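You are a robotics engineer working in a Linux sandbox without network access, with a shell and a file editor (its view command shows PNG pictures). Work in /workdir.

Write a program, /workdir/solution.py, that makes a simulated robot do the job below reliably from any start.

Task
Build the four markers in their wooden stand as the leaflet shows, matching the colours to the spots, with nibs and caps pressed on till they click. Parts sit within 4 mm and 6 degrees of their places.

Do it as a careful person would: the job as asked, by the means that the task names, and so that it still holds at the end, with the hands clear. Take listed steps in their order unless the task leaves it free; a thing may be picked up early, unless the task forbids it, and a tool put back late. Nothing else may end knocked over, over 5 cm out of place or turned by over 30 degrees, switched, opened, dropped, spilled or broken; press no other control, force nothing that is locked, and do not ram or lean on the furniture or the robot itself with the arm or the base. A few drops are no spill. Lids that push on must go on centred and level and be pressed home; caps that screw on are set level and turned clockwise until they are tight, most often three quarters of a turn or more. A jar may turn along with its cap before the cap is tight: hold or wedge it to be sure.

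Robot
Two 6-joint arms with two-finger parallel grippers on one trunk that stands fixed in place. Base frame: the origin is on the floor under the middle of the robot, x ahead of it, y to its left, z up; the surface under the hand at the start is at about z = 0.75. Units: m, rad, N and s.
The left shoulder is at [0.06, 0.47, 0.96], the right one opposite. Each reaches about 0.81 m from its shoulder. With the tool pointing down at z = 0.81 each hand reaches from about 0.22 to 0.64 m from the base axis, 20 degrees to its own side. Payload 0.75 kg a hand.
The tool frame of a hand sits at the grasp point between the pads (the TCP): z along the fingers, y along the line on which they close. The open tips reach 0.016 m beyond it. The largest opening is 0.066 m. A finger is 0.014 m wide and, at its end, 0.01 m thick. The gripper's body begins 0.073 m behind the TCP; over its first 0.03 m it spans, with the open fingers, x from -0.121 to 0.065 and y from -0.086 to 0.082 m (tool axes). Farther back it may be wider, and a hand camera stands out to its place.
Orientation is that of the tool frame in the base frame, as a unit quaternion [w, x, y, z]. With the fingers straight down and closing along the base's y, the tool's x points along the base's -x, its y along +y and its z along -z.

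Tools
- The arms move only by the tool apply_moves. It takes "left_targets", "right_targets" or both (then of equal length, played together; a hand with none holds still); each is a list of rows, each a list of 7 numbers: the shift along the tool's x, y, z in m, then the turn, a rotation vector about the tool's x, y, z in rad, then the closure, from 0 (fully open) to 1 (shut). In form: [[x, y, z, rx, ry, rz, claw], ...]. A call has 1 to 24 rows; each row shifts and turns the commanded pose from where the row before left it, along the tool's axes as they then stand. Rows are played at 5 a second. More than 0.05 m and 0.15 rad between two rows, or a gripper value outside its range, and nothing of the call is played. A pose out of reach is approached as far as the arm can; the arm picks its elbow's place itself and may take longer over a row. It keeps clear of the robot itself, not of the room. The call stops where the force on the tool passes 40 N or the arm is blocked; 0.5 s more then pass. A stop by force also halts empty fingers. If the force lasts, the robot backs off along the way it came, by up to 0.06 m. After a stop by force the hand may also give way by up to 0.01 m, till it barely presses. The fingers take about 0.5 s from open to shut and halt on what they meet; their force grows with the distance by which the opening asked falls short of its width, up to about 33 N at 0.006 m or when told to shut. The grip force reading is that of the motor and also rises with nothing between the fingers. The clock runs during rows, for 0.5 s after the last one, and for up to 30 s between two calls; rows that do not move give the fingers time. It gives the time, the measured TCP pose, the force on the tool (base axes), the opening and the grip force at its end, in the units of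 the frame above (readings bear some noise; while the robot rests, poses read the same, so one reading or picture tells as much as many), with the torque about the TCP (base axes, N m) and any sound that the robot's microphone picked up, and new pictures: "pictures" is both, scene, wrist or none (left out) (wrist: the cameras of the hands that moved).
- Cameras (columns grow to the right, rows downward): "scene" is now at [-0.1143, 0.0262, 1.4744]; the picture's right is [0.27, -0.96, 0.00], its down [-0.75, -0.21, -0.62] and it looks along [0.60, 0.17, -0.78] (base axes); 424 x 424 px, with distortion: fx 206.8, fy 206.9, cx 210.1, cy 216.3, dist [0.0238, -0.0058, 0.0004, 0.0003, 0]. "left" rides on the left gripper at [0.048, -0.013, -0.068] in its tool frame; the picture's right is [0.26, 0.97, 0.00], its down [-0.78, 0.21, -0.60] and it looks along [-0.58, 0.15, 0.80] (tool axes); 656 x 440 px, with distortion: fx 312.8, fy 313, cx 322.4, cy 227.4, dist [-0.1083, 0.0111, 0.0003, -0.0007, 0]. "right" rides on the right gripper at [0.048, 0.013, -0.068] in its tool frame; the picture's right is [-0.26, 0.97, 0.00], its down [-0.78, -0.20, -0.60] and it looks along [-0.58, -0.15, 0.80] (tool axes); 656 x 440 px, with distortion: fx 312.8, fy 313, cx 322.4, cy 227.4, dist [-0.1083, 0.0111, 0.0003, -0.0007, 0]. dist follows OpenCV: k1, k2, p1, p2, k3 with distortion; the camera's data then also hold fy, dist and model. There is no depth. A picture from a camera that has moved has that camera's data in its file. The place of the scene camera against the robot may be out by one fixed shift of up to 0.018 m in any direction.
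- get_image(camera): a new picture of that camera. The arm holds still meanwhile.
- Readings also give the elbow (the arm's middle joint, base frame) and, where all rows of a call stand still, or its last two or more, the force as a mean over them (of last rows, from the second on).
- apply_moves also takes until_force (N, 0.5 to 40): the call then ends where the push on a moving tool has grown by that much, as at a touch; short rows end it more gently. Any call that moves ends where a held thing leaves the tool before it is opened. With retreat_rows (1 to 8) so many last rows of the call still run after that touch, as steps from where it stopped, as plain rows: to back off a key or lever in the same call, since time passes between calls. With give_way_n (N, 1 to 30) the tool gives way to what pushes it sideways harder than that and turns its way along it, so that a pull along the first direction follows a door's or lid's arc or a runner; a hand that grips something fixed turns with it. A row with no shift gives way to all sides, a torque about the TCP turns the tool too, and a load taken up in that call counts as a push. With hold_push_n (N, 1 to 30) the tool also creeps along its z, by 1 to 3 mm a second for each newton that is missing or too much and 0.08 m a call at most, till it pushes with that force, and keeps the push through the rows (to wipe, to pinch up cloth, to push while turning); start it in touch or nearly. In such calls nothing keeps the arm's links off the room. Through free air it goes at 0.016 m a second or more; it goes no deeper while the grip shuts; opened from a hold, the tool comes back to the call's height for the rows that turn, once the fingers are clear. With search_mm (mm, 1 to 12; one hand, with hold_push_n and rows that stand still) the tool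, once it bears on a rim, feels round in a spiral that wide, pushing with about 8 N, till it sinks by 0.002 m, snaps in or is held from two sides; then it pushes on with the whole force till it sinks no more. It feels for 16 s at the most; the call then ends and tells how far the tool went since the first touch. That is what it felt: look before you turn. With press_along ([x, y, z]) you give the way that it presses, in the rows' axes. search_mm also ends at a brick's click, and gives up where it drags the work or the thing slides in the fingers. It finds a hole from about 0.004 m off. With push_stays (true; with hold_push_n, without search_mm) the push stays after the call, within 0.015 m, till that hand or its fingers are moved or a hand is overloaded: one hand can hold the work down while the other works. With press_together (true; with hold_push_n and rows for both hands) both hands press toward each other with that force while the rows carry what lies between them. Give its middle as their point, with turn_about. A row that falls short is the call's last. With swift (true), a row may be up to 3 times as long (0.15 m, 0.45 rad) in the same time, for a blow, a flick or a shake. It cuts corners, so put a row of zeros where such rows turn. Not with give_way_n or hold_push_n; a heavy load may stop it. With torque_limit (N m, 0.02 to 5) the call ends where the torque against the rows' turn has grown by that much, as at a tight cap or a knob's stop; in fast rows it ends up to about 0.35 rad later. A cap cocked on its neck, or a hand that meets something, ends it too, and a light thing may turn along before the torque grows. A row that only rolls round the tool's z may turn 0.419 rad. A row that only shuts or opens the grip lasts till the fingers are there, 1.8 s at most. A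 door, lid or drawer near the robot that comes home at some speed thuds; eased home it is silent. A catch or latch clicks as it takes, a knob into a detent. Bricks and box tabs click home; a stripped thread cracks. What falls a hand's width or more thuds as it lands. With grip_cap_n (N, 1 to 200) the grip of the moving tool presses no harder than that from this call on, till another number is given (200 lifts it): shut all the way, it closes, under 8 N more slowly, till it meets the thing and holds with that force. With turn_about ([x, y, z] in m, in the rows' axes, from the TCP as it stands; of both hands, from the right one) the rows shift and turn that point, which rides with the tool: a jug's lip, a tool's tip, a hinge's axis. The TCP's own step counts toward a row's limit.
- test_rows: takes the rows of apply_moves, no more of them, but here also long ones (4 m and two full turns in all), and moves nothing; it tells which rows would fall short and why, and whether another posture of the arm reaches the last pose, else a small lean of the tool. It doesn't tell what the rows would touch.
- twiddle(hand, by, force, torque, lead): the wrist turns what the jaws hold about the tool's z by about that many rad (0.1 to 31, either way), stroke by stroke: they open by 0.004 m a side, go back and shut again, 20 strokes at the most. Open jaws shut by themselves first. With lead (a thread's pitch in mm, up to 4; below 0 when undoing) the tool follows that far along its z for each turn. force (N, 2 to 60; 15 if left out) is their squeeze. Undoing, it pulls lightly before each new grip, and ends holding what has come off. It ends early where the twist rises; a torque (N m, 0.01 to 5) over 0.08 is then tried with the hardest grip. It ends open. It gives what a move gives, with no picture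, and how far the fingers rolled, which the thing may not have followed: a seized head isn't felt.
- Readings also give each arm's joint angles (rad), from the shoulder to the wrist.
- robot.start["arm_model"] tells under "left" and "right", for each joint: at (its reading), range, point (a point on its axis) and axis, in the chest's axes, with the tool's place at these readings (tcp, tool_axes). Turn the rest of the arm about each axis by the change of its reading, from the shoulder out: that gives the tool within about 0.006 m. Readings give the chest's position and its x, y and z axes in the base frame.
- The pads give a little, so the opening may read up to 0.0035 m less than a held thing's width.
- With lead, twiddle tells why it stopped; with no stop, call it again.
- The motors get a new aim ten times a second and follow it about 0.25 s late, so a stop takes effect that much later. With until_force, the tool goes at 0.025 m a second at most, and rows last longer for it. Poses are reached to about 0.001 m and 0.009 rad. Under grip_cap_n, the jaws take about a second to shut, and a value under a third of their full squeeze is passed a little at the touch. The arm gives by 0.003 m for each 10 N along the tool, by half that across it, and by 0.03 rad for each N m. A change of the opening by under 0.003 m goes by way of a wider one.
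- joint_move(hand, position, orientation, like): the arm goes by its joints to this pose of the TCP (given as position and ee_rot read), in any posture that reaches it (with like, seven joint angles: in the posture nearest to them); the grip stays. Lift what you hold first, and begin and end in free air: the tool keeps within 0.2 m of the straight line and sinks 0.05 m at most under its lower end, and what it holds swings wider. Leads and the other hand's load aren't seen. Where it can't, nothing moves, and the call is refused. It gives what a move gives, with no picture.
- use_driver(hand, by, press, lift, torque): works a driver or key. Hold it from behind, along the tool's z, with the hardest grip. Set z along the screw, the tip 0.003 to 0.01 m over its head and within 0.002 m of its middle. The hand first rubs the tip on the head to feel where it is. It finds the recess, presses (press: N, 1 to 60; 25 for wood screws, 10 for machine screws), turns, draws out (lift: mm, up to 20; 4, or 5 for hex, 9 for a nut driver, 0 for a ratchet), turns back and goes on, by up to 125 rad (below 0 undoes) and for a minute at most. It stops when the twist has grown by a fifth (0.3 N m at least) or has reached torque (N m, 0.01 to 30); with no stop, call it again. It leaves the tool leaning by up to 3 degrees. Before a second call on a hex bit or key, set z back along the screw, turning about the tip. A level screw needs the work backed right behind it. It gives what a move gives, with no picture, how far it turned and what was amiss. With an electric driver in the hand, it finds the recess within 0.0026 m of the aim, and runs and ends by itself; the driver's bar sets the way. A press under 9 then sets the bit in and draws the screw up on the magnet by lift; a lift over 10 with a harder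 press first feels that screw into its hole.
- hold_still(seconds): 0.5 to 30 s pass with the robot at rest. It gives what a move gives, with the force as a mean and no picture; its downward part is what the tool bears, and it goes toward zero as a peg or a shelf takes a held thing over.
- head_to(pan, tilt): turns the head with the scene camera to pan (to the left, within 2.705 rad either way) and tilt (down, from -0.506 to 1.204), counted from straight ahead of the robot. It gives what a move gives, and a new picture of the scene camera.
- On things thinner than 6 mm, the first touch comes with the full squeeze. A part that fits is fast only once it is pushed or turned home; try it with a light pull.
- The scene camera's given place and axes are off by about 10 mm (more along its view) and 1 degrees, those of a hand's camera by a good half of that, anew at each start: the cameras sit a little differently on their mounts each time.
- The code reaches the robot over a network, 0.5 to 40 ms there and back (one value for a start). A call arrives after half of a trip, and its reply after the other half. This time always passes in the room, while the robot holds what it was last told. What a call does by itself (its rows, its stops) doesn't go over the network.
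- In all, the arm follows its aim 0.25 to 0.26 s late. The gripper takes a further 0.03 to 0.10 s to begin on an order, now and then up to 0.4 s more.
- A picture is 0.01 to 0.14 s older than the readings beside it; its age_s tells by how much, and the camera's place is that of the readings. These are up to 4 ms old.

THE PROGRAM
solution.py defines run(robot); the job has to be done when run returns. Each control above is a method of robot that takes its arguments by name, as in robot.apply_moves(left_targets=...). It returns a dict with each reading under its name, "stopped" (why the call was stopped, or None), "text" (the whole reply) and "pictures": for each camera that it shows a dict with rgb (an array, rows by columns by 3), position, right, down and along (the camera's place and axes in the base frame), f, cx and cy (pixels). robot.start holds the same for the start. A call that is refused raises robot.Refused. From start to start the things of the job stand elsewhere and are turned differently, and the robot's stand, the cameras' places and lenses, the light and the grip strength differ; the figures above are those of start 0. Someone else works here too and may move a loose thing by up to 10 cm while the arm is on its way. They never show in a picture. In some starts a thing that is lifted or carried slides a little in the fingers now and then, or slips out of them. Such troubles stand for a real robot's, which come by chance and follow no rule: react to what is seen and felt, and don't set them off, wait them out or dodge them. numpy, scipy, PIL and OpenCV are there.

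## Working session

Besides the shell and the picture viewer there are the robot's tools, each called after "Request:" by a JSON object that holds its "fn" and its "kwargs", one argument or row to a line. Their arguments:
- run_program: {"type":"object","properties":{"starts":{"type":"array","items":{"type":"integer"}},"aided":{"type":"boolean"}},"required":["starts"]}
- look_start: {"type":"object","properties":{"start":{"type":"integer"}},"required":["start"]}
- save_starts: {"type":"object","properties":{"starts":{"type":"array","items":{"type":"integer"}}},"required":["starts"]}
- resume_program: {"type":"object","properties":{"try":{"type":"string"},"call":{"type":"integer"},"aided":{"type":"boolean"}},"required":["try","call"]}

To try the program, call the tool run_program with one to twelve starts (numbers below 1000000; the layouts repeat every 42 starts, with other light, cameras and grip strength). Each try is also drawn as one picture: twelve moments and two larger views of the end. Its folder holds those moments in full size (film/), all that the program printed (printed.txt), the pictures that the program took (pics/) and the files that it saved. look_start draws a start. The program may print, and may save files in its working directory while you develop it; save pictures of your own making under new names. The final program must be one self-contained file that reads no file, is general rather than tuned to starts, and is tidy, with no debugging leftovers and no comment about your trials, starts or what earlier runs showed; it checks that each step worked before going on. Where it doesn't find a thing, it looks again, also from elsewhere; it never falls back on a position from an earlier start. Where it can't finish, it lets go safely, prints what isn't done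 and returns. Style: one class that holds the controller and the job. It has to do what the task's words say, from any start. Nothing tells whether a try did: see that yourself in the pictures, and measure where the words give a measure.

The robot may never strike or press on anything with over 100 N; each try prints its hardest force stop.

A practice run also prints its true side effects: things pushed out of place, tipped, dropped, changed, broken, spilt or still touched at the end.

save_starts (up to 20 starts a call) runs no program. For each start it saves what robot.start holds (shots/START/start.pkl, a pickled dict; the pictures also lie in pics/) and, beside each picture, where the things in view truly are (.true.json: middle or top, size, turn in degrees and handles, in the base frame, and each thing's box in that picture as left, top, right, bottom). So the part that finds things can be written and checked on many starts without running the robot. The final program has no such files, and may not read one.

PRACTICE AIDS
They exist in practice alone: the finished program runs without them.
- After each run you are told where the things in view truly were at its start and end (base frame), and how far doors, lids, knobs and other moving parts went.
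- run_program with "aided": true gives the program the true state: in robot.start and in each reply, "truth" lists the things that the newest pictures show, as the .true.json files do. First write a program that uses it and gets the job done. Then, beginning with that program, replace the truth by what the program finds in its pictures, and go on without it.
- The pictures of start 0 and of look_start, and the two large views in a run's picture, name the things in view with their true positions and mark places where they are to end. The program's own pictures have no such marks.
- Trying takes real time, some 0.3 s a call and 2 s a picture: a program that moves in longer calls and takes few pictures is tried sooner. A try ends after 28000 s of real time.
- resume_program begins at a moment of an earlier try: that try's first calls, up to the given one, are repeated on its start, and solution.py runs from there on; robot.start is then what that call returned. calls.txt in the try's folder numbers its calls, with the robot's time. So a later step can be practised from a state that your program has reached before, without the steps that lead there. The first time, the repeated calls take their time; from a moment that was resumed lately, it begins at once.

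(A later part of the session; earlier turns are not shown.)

View /tmp/a.png

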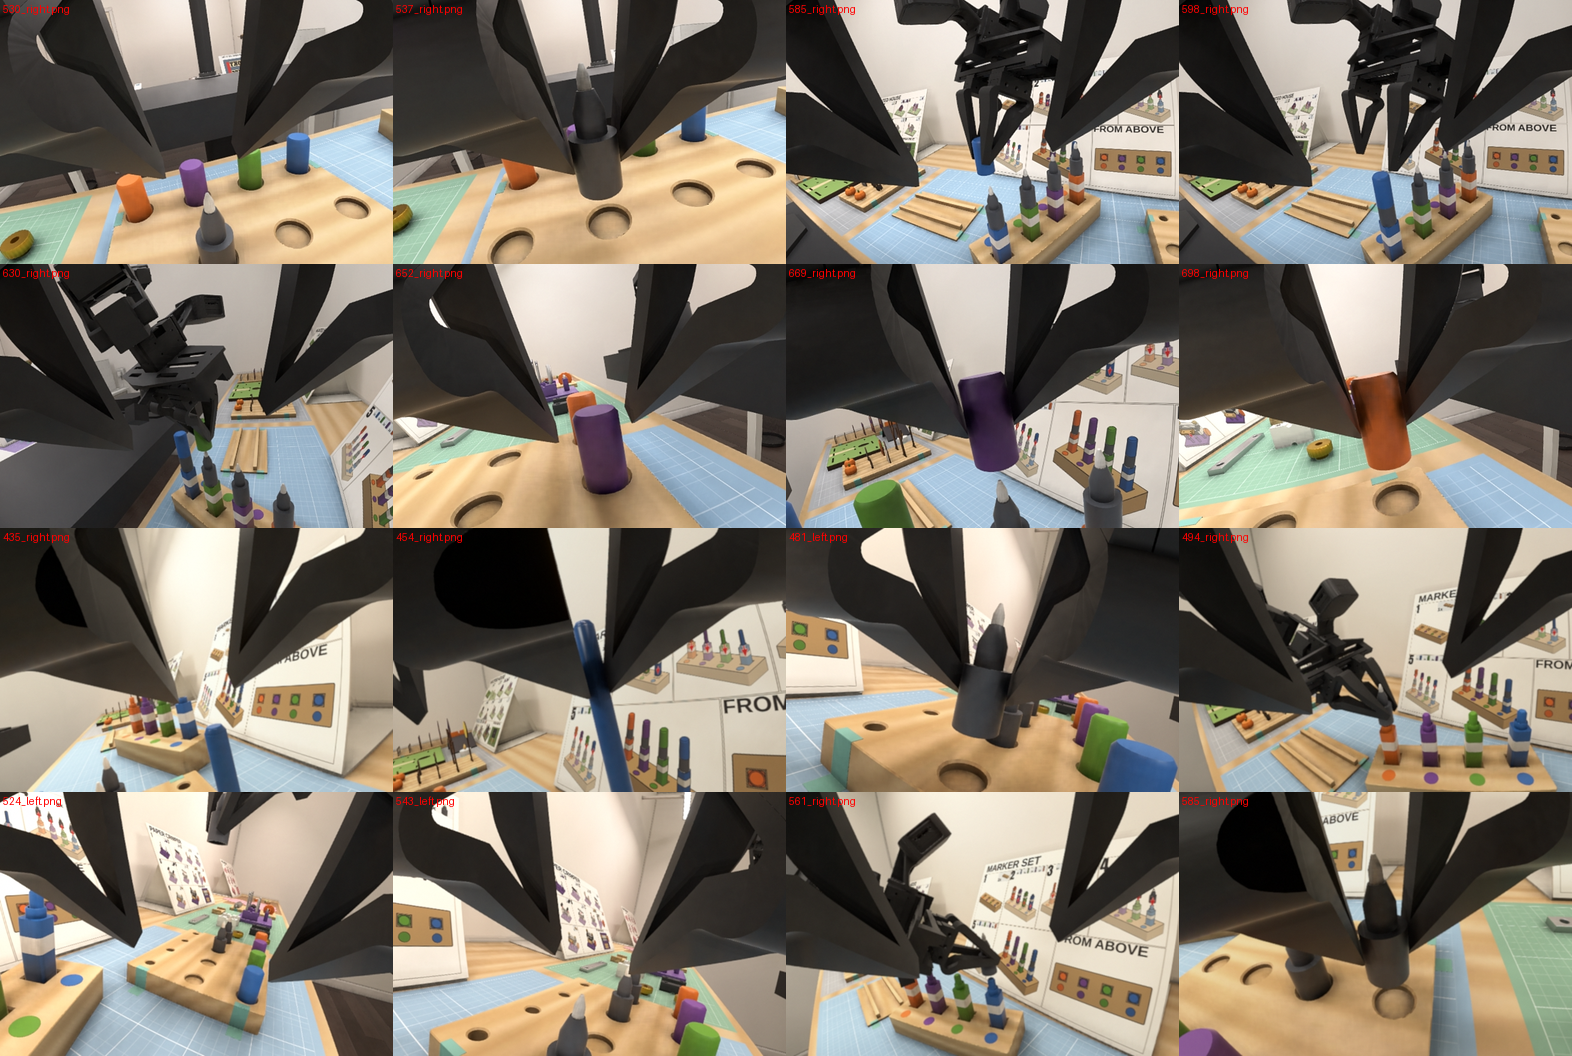

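View /tmp/b.png

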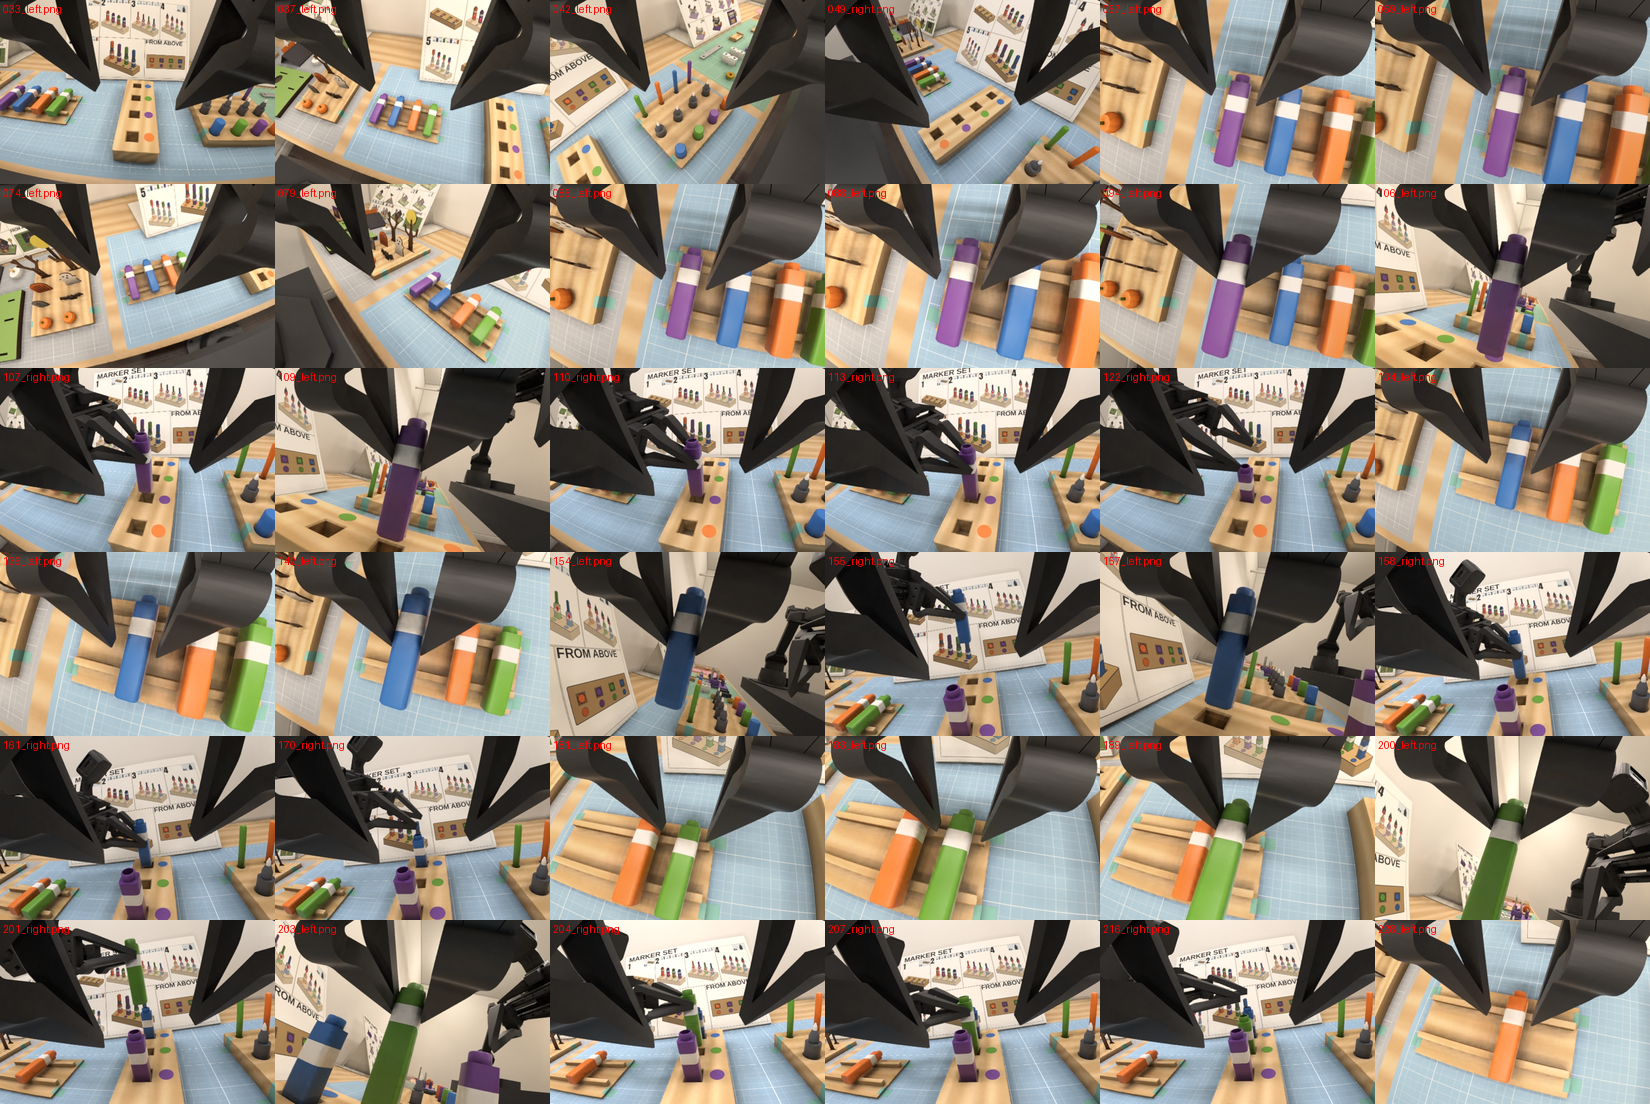

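View /tmp/c.png

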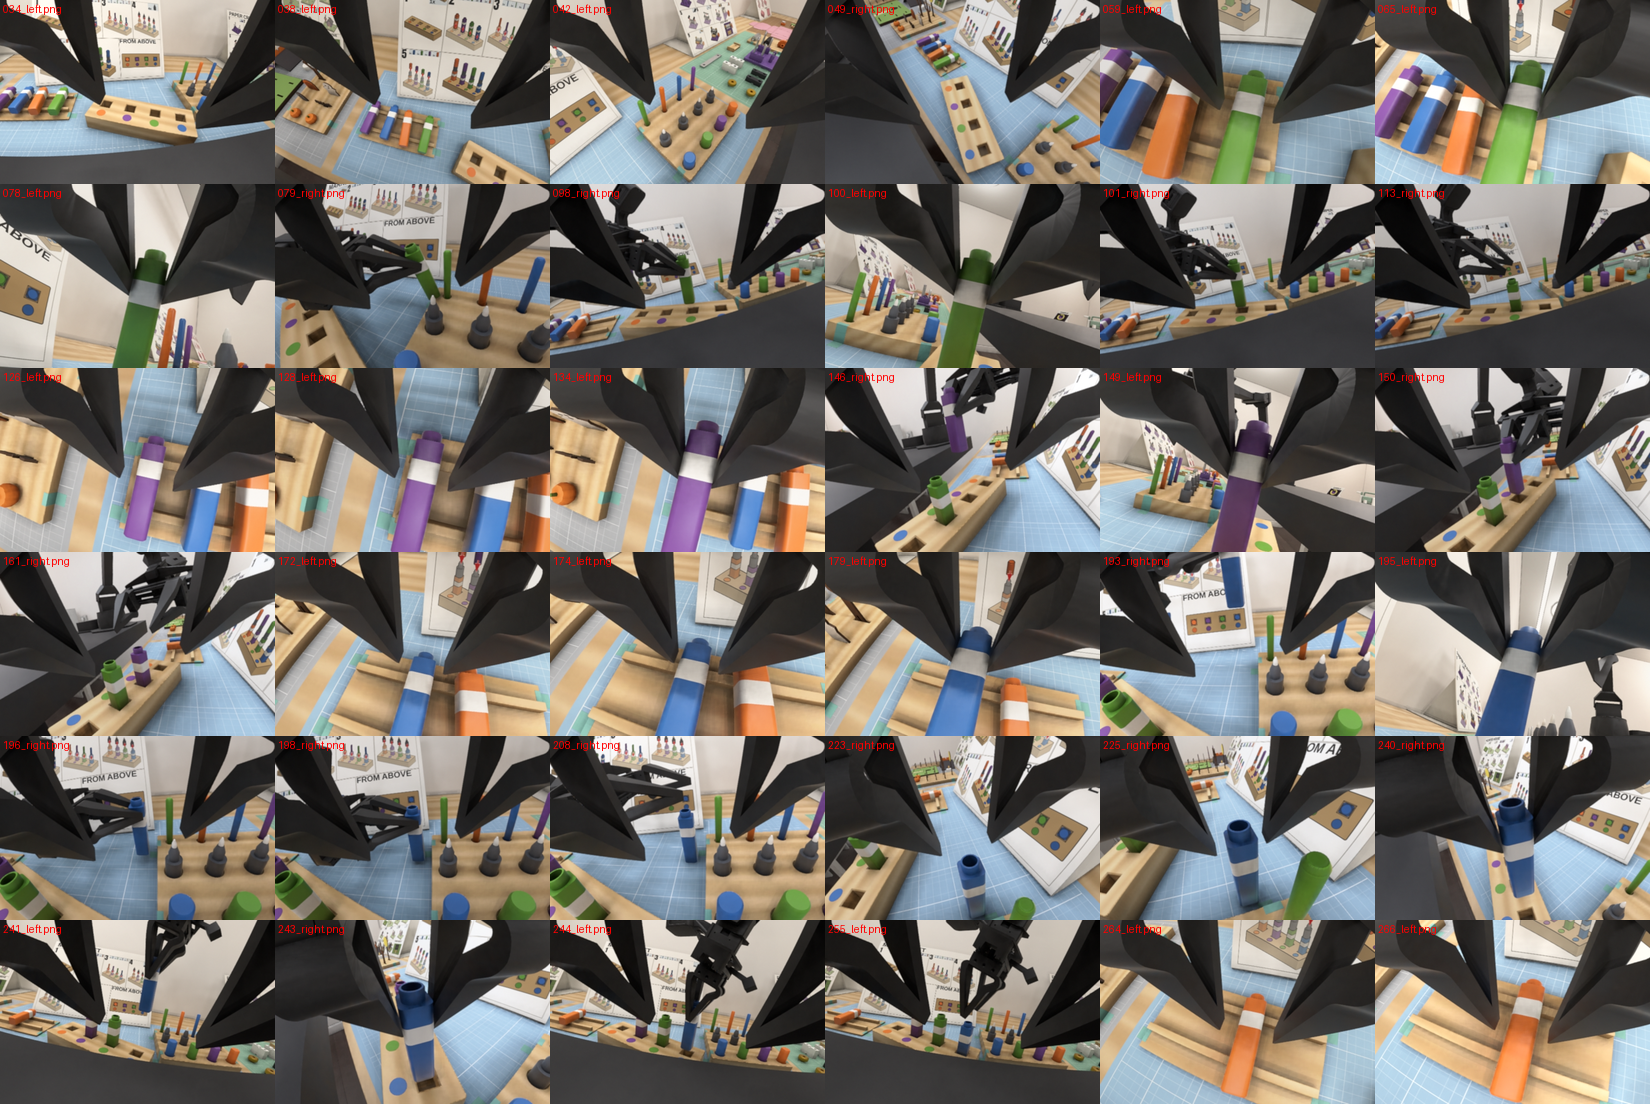

